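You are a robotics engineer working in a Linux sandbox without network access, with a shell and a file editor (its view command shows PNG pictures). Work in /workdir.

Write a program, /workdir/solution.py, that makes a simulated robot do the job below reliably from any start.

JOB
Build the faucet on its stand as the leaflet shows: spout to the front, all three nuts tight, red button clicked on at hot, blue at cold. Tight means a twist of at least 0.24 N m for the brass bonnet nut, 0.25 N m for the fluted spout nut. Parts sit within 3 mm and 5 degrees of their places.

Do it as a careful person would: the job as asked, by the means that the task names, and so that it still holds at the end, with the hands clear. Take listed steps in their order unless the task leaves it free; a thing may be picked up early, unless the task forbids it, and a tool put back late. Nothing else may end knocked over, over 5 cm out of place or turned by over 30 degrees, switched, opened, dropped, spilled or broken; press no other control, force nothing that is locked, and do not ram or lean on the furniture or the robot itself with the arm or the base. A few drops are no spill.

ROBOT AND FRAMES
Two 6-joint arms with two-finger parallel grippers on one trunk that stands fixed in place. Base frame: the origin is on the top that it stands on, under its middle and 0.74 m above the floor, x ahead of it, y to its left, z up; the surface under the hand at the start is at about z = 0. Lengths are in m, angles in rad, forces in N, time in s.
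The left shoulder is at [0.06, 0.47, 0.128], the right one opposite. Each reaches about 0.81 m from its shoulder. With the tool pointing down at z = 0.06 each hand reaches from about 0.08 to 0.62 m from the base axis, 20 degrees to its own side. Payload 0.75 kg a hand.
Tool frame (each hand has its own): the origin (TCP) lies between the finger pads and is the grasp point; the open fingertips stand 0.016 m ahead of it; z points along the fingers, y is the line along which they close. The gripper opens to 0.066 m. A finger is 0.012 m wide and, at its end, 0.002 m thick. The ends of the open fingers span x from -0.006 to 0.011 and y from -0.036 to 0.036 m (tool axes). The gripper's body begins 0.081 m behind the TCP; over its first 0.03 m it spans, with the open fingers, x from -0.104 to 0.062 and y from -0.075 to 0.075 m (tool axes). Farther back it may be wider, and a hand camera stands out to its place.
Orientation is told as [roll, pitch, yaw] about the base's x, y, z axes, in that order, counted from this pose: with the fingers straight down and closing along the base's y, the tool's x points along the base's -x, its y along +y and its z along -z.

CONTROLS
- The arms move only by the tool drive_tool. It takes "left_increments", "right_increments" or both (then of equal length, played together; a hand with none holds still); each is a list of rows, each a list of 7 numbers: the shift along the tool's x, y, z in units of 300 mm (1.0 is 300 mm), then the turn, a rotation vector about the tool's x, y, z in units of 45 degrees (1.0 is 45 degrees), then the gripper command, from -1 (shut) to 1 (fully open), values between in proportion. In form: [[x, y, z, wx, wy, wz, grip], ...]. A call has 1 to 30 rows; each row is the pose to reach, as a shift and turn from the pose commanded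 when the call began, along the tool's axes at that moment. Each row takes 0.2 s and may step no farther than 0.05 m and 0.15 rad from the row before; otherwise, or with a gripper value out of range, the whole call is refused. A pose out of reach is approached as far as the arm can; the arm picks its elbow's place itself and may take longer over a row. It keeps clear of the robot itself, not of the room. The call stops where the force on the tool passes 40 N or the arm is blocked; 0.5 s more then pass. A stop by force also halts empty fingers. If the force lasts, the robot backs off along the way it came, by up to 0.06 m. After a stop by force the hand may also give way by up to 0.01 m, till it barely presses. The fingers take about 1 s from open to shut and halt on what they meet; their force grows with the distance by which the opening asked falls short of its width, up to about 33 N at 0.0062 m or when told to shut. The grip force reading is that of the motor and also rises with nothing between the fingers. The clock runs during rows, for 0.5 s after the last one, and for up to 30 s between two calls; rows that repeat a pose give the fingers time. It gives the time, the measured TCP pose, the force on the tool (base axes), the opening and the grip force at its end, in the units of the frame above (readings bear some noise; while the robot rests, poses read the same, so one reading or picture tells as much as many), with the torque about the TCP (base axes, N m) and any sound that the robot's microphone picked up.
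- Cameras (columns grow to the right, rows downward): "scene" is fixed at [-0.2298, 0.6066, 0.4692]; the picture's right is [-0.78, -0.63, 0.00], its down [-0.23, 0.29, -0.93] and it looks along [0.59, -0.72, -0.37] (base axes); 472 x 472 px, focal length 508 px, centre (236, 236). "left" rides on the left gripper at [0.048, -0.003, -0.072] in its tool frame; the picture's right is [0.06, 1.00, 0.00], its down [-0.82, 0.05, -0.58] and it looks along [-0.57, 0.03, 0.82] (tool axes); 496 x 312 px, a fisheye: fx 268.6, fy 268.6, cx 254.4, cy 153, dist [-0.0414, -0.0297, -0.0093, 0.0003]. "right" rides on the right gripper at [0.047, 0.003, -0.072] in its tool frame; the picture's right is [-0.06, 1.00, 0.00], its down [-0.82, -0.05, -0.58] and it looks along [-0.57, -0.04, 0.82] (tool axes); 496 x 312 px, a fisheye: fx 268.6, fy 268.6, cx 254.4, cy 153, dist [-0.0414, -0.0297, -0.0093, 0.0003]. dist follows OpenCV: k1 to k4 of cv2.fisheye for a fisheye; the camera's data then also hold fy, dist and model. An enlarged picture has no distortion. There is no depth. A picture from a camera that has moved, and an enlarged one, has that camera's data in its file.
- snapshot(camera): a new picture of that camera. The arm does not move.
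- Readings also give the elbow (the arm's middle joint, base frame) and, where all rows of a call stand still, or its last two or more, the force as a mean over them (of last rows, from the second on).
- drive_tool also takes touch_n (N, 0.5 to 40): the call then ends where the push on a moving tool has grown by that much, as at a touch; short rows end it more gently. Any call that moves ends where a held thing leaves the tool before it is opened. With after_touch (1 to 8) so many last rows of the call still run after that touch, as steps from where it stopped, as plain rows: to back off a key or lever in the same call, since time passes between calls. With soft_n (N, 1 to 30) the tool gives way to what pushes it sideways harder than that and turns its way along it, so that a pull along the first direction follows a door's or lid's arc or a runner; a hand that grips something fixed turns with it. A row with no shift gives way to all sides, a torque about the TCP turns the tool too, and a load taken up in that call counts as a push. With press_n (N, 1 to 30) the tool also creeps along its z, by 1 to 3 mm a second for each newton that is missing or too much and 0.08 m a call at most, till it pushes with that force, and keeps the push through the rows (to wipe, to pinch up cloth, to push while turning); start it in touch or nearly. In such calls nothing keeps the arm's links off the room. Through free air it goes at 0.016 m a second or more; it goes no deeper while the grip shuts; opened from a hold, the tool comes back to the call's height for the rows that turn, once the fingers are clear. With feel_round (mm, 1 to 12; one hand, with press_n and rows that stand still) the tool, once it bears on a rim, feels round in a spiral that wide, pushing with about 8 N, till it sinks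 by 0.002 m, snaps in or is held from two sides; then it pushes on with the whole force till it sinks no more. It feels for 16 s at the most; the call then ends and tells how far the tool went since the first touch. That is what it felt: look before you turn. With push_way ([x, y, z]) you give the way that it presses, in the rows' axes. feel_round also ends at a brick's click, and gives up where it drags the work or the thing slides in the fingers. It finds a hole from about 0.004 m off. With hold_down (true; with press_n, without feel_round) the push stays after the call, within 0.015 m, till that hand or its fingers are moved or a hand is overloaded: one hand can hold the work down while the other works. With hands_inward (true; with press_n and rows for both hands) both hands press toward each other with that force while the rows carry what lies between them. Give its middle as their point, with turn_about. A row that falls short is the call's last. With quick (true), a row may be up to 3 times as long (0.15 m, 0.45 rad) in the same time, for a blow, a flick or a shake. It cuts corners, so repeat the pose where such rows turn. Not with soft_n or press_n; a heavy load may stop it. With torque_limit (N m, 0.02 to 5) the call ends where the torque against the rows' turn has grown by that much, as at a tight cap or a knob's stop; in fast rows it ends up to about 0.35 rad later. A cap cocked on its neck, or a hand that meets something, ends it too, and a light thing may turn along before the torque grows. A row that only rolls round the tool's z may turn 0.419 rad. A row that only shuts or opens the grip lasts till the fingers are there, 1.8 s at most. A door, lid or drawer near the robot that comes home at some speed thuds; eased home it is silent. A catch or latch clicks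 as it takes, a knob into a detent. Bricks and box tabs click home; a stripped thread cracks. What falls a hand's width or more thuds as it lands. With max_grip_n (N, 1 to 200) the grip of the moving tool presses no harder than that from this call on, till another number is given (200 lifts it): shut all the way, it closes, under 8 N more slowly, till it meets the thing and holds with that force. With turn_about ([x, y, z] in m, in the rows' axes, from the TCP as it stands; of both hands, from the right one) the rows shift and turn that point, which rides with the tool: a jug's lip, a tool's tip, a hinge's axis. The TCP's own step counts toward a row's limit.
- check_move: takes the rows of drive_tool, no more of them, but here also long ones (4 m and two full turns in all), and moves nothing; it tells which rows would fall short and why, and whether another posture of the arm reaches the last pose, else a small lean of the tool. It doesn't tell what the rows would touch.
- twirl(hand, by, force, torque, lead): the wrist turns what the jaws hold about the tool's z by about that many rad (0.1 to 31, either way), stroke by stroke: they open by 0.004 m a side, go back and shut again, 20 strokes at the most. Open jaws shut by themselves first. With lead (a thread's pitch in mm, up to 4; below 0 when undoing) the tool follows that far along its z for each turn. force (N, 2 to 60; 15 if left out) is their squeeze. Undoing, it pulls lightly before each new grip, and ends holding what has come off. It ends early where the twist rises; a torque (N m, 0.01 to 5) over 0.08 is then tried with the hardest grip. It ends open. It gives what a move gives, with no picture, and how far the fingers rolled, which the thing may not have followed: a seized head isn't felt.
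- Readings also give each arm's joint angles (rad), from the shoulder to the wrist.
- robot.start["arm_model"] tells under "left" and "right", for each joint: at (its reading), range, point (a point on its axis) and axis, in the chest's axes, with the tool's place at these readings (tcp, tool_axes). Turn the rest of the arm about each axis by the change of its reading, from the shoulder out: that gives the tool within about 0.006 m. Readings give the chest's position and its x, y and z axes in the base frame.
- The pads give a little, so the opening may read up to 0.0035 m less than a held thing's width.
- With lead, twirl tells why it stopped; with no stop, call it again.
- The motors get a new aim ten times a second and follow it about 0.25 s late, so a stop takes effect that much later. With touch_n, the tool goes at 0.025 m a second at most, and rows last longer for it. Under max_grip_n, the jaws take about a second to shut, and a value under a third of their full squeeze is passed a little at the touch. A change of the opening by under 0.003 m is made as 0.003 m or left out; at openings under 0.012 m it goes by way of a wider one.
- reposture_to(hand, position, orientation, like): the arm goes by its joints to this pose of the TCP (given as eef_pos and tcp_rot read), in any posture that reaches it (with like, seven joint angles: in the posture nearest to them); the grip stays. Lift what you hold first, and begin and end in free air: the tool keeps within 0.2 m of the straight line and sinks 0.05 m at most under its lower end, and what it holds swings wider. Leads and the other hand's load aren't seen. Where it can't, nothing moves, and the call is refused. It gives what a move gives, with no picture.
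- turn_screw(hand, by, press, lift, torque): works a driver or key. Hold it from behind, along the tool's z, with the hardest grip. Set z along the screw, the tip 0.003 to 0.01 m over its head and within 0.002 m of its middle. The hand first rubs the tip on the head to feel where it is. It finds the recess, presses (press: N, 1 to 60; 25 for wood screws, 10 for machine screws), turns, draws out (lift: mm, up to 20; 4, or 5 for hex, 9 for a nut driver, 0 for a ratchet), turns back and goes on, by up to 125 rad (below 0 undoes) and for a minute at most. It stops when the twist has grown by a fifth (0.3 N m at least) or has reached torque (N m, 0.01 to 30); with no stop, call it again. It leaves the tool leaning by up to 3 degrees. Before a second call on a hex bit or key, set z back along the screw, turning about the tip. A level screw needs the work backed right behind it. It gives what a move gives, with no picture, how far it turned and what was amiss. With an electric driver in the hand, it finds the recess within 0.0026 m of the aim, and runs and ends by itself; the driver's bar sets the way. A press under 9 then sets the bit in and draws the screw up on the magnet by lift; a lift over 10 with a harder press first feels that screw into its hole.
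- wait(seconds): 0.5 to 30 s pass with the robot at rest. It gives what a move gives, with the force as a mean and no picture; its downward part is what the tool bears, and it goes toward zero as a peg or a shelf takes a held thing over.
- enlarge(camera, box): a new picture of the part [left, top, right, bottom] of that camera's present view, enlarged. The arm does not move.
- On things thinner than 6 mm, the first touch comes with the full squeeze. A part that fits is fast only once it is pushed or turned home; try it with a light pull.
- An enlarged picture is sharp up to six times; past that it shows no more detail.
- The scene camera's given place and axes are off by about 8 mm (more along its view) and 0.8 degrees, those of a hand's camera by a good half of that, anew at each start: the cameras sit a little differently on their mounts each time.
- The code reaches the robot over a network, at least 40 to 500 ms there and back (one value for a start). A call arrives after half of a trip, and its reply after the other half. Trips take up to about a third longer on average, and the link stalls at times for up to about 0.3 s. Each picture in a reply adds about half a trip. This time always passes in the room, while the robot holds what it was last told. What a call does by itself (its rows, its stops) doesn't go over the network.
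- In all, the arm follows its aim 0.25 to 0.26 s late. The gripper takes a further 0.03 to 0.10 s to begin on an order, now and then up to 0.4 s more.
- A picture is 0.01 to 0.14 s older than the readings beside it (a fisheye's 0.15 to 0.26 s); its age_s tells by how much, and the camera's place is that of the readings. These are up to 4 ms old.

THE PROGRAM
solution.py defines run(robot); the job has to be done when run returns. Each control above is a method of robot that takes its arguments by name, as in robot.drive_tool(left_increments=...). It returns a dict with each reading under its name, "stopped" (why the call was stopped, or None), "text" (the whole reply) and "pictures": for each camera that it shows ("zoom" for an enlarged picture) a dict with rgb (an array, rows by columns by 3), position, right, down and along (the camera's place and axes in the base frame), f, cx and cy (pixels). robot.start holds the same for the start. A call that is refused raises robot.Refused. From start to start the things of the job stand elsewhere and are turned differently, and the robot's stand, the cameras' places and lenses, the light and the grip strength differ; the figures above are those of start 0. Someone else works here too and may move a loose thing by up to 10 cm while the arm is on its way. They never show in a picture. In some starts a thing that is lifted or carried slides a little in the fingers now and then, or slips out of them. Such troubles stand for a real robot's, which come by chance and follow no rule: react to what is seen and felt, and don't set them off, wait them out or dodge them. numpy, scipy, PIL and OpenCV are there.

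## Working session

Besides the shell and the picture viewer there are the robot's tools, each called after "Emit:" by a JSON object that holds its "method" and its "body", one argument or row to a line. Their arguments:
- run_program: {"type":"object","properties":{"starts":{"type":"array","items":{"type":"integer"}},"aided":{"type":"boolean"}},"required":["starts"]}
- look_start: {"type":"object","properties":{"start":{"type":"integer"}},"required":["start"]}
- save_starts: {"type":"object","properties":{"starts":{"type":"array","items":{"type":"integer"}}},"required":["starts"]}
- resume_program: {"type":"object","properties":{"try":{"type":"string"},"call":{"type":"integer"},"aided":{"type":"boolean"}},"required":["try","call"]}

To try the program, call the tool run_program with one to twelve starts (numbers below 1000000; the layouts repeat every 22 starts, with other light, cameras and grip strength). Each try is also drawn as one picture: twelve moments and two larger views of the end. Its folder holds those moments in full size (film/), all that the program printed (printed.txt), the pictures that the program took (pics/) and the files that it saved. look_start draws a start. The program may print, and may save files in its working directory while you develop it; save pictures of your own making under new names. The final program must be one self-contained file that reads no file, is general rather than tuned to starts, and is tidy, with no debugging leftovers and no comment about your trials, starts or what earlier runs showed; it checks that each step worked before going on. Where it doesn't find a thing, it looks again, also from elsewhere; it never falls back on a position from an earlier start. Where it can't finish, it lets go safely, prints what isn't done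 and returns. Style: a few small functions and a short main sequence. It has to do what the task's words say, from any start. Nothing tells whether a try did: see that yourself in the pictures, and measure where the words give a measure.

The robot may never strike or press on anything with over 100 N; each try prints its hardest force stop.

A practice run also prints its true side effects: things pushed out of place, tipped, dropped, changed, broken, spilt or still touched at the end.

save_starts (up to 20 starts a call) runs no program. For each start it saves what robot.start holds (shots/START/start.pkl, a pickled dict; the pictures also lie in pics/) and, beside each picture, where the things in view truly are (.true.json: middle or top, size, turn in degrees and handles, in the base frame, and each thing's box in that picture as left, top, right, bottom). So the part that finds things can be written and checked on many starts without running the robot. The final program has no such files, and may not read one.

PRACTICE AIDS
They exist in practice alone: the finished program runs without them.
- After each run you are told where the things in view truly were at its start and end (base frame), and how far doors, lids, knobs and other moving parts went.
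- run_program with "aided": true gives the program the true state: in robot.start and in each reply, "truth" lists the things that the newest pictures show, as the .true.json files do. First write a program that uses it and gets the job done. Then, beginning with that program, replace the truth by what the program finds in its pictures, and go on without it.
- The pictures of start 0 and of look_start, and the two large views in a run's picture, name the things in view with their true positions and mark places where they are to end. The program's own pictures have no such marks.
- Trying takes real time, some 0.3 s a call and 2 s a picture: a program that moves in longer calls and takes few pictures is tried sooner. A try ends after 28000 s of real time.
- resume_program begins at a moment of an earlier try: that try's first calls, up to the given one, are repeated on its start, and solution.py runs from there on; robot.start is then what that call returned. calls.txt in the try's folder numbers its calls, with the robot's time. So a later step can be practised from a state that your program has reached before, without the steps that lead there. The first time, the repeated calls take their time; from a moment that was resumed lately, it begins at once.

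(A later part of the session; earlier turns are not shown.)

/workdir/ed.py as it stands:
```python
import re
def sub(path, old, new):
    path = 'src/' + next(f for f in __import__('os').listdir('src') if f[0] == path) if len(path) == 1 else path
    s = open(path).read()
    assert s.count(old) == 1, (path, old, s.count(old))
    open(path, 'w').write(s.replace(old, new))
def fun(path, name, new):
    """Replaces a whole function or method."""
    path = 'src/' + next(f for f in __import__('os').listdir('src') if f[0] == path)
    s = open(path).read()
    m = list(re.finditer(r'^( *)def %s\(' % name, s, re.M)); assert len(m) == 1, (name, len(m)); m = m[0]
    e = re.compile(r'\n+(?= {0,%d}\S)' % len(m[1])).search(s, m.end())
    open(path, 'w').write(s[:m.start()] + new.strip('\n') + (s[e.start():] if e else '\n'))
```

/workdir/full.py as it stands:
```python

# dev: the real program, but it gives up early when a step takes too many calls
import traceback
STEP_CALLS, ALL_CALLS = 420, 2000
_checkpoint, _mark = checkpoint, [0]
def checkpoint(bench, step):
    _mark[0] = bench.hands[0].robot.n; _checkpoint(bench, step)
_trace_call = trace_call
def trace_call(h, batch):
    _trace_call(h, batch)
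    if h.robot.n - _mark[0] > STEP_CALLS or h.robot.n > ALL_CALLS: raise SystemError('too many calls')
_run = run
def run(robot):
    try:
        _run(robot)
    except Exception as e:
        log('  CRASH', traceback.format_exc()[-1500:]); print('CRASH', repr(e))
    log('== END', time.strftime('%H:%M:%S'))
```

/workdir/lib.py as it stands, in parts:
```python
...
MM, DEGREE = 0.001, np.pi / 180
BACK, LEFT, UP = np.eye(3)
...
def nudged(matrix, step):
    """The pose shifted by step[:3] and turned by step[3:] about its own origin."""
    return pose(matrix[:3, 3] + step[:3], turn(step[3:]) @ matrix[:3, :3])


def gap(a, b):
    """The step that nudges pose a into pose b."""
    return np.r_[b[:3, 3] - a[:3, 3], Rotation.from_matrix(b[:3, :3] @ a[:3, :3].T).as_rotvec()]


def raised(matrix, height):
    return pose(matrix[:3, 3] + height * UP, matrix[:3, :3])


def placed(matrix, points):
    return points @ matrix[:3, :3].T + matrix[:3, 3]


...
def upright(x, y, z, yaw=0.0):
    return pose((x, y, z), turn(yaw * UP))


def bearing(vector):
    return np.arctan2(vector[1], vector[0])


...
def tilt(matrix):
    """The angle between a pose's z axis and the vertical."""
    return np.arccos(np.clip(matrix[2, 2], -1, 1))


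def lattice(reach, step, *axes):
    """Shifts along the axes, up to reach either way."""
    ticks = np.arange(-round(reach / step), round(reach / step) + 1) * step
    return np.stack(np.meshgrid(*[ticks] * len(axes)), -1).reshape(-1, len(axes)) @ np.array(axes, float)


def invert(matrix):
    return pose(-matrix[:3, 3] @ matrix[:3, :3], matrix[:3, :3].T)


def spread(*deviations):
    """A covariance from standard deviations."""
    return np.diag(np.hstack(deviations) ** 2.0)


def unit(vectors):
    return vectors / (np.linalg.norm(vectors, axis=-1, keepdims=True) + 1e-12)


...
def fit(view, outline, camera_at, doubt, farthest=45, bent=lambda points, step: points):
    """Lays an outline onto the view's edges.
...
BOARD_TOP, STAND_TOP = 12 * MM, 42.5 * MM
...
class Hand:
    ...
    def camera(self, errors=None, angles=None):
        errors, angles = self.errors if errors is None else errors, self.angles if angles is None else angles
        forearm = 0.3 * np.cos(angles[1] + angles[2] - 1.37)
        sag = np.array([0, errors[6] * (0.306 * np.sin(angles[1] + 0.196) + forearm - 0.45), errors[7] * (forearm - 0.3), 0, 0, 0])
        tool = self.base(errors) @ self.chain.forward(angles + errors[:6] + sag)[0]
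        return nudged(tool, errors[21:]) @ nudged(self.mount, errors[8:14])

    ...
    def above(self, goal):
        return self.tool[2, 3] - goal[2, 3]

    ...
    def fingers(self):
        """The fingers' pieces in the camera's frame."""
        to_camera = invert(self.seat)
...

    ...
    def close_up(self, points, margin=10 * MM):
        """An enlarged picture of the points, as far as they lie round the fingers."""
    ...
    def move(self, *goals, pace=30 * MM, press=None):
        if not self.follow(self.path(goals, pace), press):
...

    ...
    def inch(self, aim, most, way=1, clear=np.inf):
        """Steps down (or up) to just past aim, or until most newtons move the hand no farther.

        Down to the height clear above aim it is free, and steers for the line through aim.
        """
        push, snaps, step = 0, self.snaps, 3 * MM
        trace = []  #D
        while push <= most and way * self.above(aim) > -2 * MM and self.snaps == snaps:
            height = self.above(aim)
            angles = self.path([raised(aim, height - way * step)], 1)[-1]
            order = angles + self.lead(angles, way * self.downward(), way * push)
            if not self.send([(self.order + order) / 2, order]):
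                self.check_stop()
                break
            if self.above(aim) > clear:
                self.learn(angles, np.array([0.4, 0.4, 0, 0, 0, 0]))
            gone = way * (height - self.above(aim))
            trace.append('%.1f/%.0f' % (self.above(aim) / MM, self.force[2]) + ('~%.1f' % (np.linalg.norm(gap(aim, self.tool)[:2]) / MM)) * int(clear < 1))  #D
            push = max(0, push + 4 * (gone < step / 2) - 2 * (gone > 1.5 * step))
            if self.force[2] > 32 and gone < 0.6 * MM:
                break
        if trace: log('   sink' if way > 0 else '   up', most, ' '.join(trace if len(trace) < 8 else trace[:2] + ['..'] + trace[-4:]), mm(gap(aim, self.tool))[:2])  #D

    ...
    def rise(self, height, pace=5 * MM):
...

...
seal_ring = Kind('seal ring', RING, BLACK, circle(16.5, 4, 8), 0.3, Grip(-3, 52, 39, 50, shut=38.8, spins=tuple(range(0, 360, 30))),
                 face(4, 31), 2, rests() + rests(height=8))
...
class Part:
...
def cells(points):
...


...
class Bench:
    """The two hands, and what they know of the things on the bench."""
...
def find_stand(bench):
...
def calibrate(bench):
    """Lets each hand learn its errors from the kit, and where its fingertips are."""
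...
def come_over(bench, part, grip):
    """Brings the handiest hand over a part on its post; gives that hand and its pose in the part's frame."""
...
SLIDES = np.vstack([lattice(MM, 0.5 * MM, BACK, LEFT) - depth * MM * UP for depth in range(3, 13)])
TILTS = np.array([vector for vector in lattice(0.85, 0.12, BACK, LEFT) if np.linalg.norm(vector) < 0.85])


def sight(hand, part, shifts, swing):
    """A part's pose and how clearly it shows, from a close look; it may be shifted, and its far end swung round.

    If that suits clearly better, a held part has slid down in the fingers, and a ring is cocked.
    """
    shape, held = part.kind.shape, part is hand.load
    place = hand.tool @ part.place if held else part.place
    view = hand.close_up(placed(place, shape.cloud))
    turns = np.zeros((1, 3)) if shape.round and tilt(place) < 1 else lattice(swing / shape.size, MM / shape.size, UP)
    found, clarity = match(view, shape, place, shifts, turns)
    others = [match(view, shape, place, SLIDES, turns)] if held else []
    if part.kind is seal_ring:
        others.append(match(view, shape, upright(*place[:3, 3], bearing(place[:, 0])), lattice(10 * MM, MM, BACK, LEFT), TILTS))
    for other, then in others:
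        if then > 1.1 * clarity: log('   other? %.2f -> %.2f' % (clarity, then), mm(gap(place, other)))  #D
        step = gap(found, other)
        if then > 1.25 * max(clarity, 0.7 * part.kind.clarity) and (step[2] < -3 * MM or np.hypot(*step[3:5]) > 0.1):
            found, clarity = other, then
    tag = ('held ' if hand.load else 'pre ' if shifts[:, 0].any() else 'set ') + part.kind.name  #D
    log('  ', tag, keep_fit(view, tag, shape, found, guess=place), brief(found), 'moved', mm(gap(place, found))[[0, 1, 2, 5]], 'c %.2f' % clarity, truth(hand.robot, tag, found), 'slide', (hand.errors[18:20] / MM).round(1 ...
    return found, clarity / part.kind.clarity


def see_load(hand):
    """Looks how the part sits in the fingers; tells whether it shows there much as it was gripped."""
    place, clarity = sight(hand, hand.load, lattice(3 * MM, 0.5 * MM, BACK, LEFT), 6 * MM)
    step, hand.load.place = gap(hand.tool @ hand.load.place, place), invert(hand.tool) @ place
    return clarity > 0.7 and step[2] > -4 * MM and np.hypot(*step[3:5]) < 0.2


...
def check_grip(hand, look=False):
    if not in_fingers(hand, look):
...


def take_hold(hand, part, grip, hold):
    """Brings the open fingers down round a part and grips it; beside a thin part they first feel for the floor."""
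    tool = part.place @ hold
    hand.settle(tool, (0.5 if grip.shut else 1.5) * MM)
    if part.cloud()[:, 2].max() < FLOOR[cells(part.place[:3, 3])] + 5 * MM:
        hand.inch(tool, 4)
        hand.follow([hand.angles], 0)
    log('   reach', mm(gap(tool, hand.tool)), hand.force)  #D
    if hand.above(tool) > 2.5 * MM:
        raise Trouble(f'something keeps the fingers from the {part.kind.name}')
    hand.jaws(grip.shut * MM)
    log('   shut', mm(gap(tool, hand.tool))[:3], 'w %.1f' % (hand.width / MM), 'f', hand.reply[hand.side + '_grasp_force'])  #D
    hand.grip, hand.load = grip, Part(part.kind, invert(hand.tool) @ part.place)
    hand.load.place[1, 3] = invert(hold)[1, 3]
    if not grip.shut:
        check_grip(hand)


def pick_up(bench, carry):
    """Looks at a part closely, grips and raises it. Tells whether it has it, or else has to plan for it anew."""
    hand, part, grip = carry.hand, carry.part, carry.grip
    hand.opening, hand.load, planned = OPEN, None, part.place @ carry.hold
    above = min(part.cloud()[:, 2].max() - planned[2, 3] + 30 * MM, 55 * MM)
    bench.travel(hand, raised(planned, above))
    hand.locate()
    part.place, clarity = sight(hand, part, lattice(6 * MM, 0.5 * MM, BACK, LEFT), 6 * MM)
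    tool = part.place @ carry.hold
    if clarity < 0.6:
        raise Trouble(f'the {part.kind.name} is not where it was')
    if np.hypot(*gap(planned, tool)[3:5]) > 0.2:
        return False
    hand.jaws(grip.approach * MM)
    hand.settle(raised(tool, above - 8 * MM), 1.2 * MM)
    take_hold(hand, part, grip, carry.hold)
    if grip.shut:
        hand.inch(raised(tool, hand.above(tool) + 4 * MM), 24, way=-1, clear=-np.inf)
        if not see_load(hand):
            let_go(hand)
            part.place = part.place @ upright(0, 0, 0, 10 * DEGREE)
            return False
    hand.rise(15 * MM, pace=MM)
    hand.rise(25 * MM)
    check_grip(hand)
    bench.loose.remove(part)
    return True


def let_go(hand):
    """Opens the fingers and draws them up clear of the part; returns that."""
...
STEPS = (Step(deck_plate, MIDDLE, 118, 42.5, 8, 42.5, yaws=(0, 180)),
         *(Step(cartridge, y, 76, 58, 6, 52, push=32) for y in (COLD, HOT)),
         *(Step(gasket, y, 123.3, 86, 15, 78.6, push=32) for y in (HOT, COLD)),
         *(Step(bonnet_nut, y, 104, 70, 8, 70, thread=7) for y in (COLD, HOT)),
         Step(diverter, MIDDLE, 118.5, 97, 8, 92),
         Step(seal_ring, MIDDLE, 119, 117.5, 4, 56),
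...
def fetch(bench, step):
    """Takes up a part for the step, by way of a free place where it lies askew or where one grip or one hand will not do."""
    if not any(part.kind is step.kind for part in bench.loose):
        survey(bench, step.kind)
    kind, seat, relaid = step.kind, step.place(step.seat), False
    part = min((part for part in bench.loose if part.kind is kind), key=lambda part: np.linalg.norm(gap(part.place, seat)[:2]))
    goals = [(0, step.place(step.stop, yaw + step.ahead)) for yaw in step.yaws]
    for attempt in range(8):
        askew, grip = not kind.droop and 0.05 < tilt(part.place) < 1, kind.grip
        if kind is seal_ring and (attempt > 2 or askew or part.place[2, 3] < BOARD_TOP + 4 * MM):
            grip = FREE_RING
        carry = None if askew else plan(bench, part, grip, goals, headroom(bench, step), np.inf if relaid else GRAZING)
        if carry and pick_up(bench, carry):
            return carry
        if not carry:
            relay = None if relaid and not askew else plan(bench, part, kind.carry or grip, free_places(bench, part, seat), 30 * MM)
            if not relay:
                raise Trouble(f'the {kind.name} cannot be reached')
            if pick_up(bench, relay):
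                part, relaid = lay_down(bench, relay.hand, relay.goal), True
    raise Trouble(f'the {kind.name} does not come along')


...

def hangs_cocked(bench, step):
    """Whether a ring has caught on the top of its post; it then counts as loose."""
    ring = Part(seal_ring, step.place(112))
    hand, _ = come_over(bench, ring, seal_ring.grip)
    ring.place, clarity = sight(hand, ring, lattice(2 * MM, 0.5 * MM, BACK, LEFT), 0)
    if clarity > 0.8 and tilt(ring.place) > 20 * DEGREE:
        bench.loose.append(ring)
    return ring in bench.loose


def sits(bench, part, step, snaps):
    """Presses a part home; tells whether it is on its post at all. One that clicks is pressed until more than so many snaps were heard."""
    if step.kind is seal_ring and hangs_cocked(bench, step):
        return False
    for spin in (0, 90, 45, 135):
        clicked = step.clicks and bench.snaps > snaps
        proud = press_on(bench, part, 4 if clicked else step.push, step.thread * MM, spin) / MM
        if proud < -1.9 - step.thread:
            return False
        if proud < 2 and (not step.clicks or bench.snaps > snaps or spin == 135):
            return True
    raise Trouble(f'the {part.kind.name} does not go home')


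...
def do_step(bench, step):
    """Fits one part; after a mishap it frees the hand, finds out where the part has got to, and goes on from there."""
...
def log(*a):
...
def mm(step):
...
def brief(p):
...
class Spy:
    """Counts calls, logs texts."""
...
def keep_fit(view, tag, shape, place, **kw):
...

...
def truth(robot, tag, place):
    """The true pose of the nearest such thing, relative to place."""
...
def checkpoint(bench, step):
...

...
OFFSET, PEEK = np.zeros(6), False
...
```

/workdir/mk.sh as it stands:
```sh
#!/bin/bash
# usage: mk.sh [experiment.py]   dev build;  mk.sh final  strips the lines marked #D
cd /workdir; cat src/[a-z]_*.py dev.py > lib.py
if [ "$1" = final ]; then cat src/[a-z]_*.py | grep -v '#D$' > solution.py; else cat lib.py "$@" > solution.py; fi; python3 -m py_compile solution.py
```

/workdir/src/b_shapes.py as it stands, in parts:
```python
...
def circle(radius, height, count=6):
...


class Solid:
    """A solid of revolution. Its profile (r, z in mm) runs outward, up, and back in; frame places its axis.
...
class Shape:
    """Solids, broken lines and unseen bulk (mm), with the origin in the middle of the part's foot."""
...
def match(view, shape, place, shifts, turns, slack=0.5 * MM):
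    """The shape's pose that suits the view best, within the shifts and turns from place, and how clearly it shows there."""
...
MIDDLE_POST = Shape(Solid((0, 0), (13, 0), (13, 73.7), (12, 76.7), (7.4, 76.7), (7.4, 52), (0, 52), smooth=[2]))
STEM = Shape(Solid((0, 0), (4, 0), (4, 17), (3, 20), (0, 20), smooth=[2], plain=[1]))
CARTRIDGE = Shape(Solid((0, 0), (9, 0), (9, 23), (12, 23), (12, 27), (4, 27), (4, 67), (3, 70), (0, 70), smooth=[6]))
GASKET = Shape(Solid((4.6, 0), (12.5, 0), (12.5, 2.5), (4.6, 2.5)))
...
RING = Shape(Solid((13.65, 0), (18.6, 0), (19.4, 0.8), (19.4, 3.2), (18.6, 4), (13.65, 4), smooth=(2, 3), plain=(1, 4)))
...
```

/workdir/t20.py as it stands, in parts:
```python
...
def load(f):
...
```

```bash
cd /workdir; rm -rf src_bak6; cp -r src src_bak6; cat > e1.py <<'EOF'
from ed import *
sub('b', '''STEM = Shape(Solid((0, 0), (4, 0), (4, 17), (3, 20), (0, 20), smooth=[2], plain=[1]))
''', '')
s = open('src/b_shapes.py').read().rstrip('\n')
s += '''

RING_SHIFTS = np.vstack([lattice(7 * MM, MM, BACK, LEFT) + height * MM * UP for height in range(-9, 7, 3)])
RING_TILTS = np.vstack([circle(0, 0, 1), circle(0.22, 0, 8), circle(0.45, 0, 12), circle(0.66, 0, 16)])


def fit_ring(view, place):
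    """A ring's pose close to place, and the share of its outline that fits; the fingers may have squeezed it oval."""
    across = unit(view.camera[:3, 0] @ place[:3, :3] * [1, 1, 0])
    oval = np.diag([1, 1, 0]) - 2 * np.outer(across, across)
    step, _, share = fit(view, RING.outline, lambda more: invert(nudged(place, more[:6])) @ view.camera,
                         spread([1.5 * MM] * 3, 0.08, 0.08, 1e-4, 0.02), 15, lambda points, more: points + more[6] * points @ oval)
    return nudged(place, step[:6]), share


def match_ring(view, place):
    """The same for a ring that may have shifted farther, or hang cocked."""
    best = fit_ring(view, place)
    for vector in RING_TILTS:
        if best[1] < 0.7:
            start = nudged(upright(*place[:3, 3], bearing(place[:, 0])), np.r_[0, 0, 0, vector])
            start, _ = match(view, RING, start, RING_SHIFTS, np.zeros((1, 3)), 0.7 * MM)
            best = max(best, fit_ring(view, start), key=lambda sighting: sighting[1])
    return best
'''
open('src/b_shapes.py', 'w').write(s)
sub('g', '''TILTS = np.array([vector for vector in lattice(0.85, 0.12, BACK, LEFT) if np.linalg.norm(vector) < 0.85])
''', '')
fun('g', 'sight', '''
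def sight(hand, part, shifts, swing):
    """A part's pose and how clearly it shows (1 is clear), from a close look; it may be shifted, and its far end swung round.

    If that suits clearly better, a held part has slid down in the fingers.
    """
    shape, held = part.kind.shape, part is hand.load
    place = hand.tool @ part.place if held else part.place
    view = hand.close_up(placed(place, shape.cloud))
    turns = np.zeros((1, 3)) if shape.round and tilt(place) < 1 else lattice(swing / shape.size, MM / shape.size, UP)
    found, clarity = match(view, shape, place, shifts, turns)
    if part.kind is seal_ring:
        found, share = match_ring(view, found)
        clarity = (share - 0.3) * 1.2
    elif held:
        lower, then = match(view, shape, place, SLIDES, turns)
        if then > 1.1 * clarity: log('   other? %.2f -> %.2f' % (clarity, then), mm(gap(place, lower)))  #D
        if then > 1.25 * max(clarity, 0.7 * part.kind.clarity):
            found, clarity = lower, then
    tag = ('held ' if hand.load else 'pre ' if shifts[:, 0].any() else 'set ') + part.kind.name  #D
    log('  ', tag, keep_fit(view, tag, shape, found, guess=place), brief(found), 'moved', mm(gap(place, found))[[0, 1, 2, 5]], 'c %.2f' % clarity, truth(hand.robot, tag, found), 'slide', (hand.errors[18:20] / MM).round(1))  #D
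    return found, clarity / part.kind.clarity
''')
fun('g', 'see_load', '''
def see_load(hand, tipping=0.6):
    """Looks how the part sits in the fingers; tells whether it shows there, and has tipped by less than so much."""
    place, clarity = sight(hand, hand.load, lattice(3 * MM, 0.5 * MM, BACK, LEFT), 6 * MM)
    step, hand.load.place = gap(hand.tool @ hand.load.place, place), invert(hand.tool) @ place
    return clarity > 0.7 and step[2] > -4 * MM and np.hypot(*step[3:5]) < tipping
''')
sub('g', 'FLOOR[cells(part.place[:3, 3])] + 5 * MM:', 'FLOOR[cells(part.place[:3, 3])] + 7 * MM:')
sub('g', '''    if grip.shut:
        hand.inch(raised(tool, hand.above(tool) + 4 * MM), 24, way=-1, clear=-np.inf)
        if not see_load(hand):
            let_go(hand)
            part.place = part.place @ upright(0, 0, 0, 10 * DEGREE)
            return False
    hand.rise(15 * MM, pace=MM)
    hand.rise(25 * MM)
    check_grip(hand)
    bench.loose.remove(part)
    return True
''', '''    if grip.shut and not ease_off(hand):
        let_go(hand)
        part.place = part.place @ upright(0, 0, 0, 10 * DEGREE)
        return False
    hand.rise((25 if grip.shut else 40) * MM)
    check_grip(hand)
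    bench.loose.remove(part)
    return True
''')
sub('g', '''def pick_up(bench, carry):''', '''def ease_off(hand):
    """Draws a lightly held ring off its peg, along its own axis so that it does not bind; tells whether it comes along."""
    way = np.r_[(hand.tool @ hand.load.place)[:3, 2], 0, 0, 0]
    hand.inch(nudged(hand.tool, 4 * MM * way), 24, way=-1, clear=-np.inf)
    if not see_load(hand, 0.12):
        return False
    hand.move(nudged(hand.tool, 12 * MM * way), pace=2 * MM, press=0)
    return True


def pick_up(bench, carry):''')
fun('h', 'hangs_cocked', '''
def hangs_cocked(bench, step):
    """Whether a ring has caught on the top of its post; it then counts as loose."""
    ring = Part(seal_ring, step.place(step.rim - 4.5))
    hand, _ = come_over(bench, ring, seal_ring.grip)
    place, clarity = sight(hand, ring, lattice(2 * MM, 0.5 * MM, BACK, LEFT), 0)
    if clarity > 0.8 and tilt(place) > 16 * DEGREE and np.linalg.norm(gap(ring.place, place)[:3]) < 4 * MM:
        bench.loose.append(Part(seal_ring, place))
        return True
    return False
''')
sub('h', '''    if step.kind is seal_ring and hangs_cocked(bench, step):
        return False
    for spin in (0, 90, 45, 135):
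''', '''    for spin in (0, 90, 45, 135):
        if step.kind is seal_ring and hangs_cocked(bench, step):
            return False
''')
sub('h', '''        askew, grip = not kind.droop and 0.05 < tilt(part.place) < 1, kind.grip
        if kind is seal_ring and (attempt > 2 or askew or part.place[2, 3] < BOARD_TOP + 4 * MM):
''', '''        askew, grip = kind not in (spout, seal_ring) and 0.05 < tilt(part.place) < 1, kind.grip
        if kind is seal_ring and (attempt > 2 or tilt(part.place) > 0.15 or part.place[2, 3] < BOARD_TOP + 4 * MM):
''')
EOF
python3 e1.py; ./mk.sh full.py; grep -n "sink 4" runs/061_start77/dev.log | head -20 | cut -c1-150; cat x6.py
```

```text
43:   sink 4 5.7/3~0.0 1.7/-2~0.1 -1.5/3~0.7 -4.5/2~0.8 [-0.5  0.6]
44:   sink 4 66.0/3 63.1/3 .. 4.8/3 1.0/3 -0.4/7 -0.6/17 [0.3 0.6]
54:   sink 4 1.9/4~0.6 -0.9/3~0.6 -2.2/10~0.4 [-0.2  0.3]
55:   sink 4 13.7/12 13.3/12 [-0.4  0.2]
72:   sink 4 1.0/4~0.2 -2.3/5~0.1 [0.1 0. ]
73:   sink 4 13.5/12 12.7/15 [0.2 0.1]
92:   sink 4 1.7/8~0.7 1.6/9~0.5 1.5/12~0.4 [-0.2  0.3]
94:   sink 4 4.0/4~0.5 1.6/8~0.6 1.6/5~0.6 1.5/4~0.6 [0.6 0.1]
96:   sink 4 2.3/3~0.6 1.7/5~0.5 1.6/13~0.5 [-0.2 -0.5]
98:   sink 4 5.5/2~0.3 3.9/4~0.3 3.0/5~0.2 2.1/-0~0.4 [0.2 0.4]
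100:   sink 4 4.7/-2~0.8 2.1/4~0.2 1.6/10~0.2 1.5/12~0.3 [ 0.2 -0.3]
102:   sink 4 4.7/4~0.6 1.6/7~0.5 1.5/8~0.5 1.5/12~0.4 [-0.3 -0.2]
104:   sink 4 1.3/5~0.3 1.2/10~0.3 1.2/0~0.8 [-0.3  0.7]
106:   sink 4 1.4/5~0.6 1.2/8~0.7 1.2/11~0.7 [-0.1  0.6]
108:   sink 4 9.4/5~0.7 5.4/2~1.7 2.6/7~1.0 2.6/12~1.0 2.5/13~0.9 [-0.5  0.8]
151:   sink 4 -1.3/16 -1.4/18 -1.5/20 [-0.1  0.1]
156:   sink 4 2.3/-2~0.3 1.4/10~0.8 1.3/14~0.7 [ 0.1 -0.7]
158:   sink 4 1.8/4~0.6 1.1/10~1.3 0.9/13~1.3 [-0.  -1.3]
160:   sink 4 5.5/3~0.7 1.2/9~1.0 1.0/14~0.8 [-0.8  0.2]
162:   sink 4 2.2/4~0.4 1.2/4~0.5 -2.3/2~0.6 [-0.6 -0.1]

def run(robot):
    global OFFSET, PEEK
    k = int(os.getcwd().split('start')[-1]); PEEK = True
    robot = Spy(robot); bench = Bench(robot); find_stand(bench); calibrate(bench)
    robot.x0 = 0.289 if bench.hands[0].kit[0, 3] < 0.34 else 0.389
    steps = [STEPS[8], replace(STEPS[8], seat=60)]
    def look():
        hand = bench.busy; part = bench.fitted[-1]; hand.opening = OPEN
        bench.travel(hand, upright(0, 0, 0.17, bearing(hand.arm(part.place))) @ pose([-0.01, 0, 0], pointing(0))); hand.locate()
        sight(hand, part, part.place, lattice(1.5 * MM, 0.5 * MM, UP), 0)
    try:
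        for i in (0, 7): do_step(bench, STEPS[i])
        OFFSET = 1.0 * MM * np.r_[np.cos(k * 0.8), np.sin(k * 0.8), 0, 0, 0, 0]
        log('== direct', mm(OFFSET)[:2]); do_step(bench, steps[0]); look()
        log('== relay')
        part = next(p for p in bench.loose if p.kind is seal_ring)
        relay = plan(bench, part, seal_ring.grip, free_places(bench, part, steps[1].place(50)), 30 * MM)
        pick_up(bench, relay); part = lay_down(bench, relay.hand, relay.goal)
        part.place = part.place @ upright(0, 0, 0, k * 7 * DEGREE)
        OFFSET = -1.3 * OFFSET
        log('== flat', mm(OFFSET)[:2]); do_step(bench, steps[1]); look()
    except Trouble as t:
        log('GAVE UP', t)
```

```bash
cd /workdir; cat > e1.py <<'EOF'
from ed import *
sub('c', '''        while push <= most and way * self.above(aim) > -2 * MM and self.snaps == snaps:
''', '''        while push <= most + 8 * (way * self.force[2] < most + 4) and way * self.above(aim) > -2 * MM and self.snaps == snaps:
''')
EOF
python3 e1.py
cat > x7.py <<'EOF'

import traceback
_put_on, _count = put_on, [0]
def put_on(bench, carry, step):
    global OFFSET
    k = int(os.getcwd().split('start')[-1]); OFFSET = np.zeros(6)
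    if step.kind is seal_ring:
        _count[0] += 1
        a = k * 1.1 + _count[0] * 2.3
        if _count[0] % 10 <= 2: OFFSET = (2.0 + 0.3 * (k % 3)) * MM * np.r_[np.cos(a), np.sin(a), 0, 0, 0, 0]
        log('== put', _count[0], mm(OFFSET)[:2])
    return _put_on(bench, carry, step)
_trace_call = trace_call
def trace_call(h, batch):
    _trace_call(h, batch)
    if h.robot.n > 750: raise SystemError('too many calls')
def run(robot):
    robot = Spy(robot); bench = Bench(robot); find_stand(bench); calibrate(bench)
    robot.x0 = 0.289 if bench.hands[0].kit[0, 3] < 0.34 else 0.389
    try:
        do_step(bench, STEPS[7])
        for n, step in enumerate([replace(STEPS[8], seat=42.5), replace(STEPS[8], seat=46.5)]):
            _count[0] = 10 * n; checkpoint(bench, STEPS[8 + 2 * n]); do_step(bench, step); log('== DONE')
    except Exception as t:
        log('GAVE UP', traceback.format_exc()[-600:])
EOF
./mk.sh x7.py
```

```text
(no output)
```

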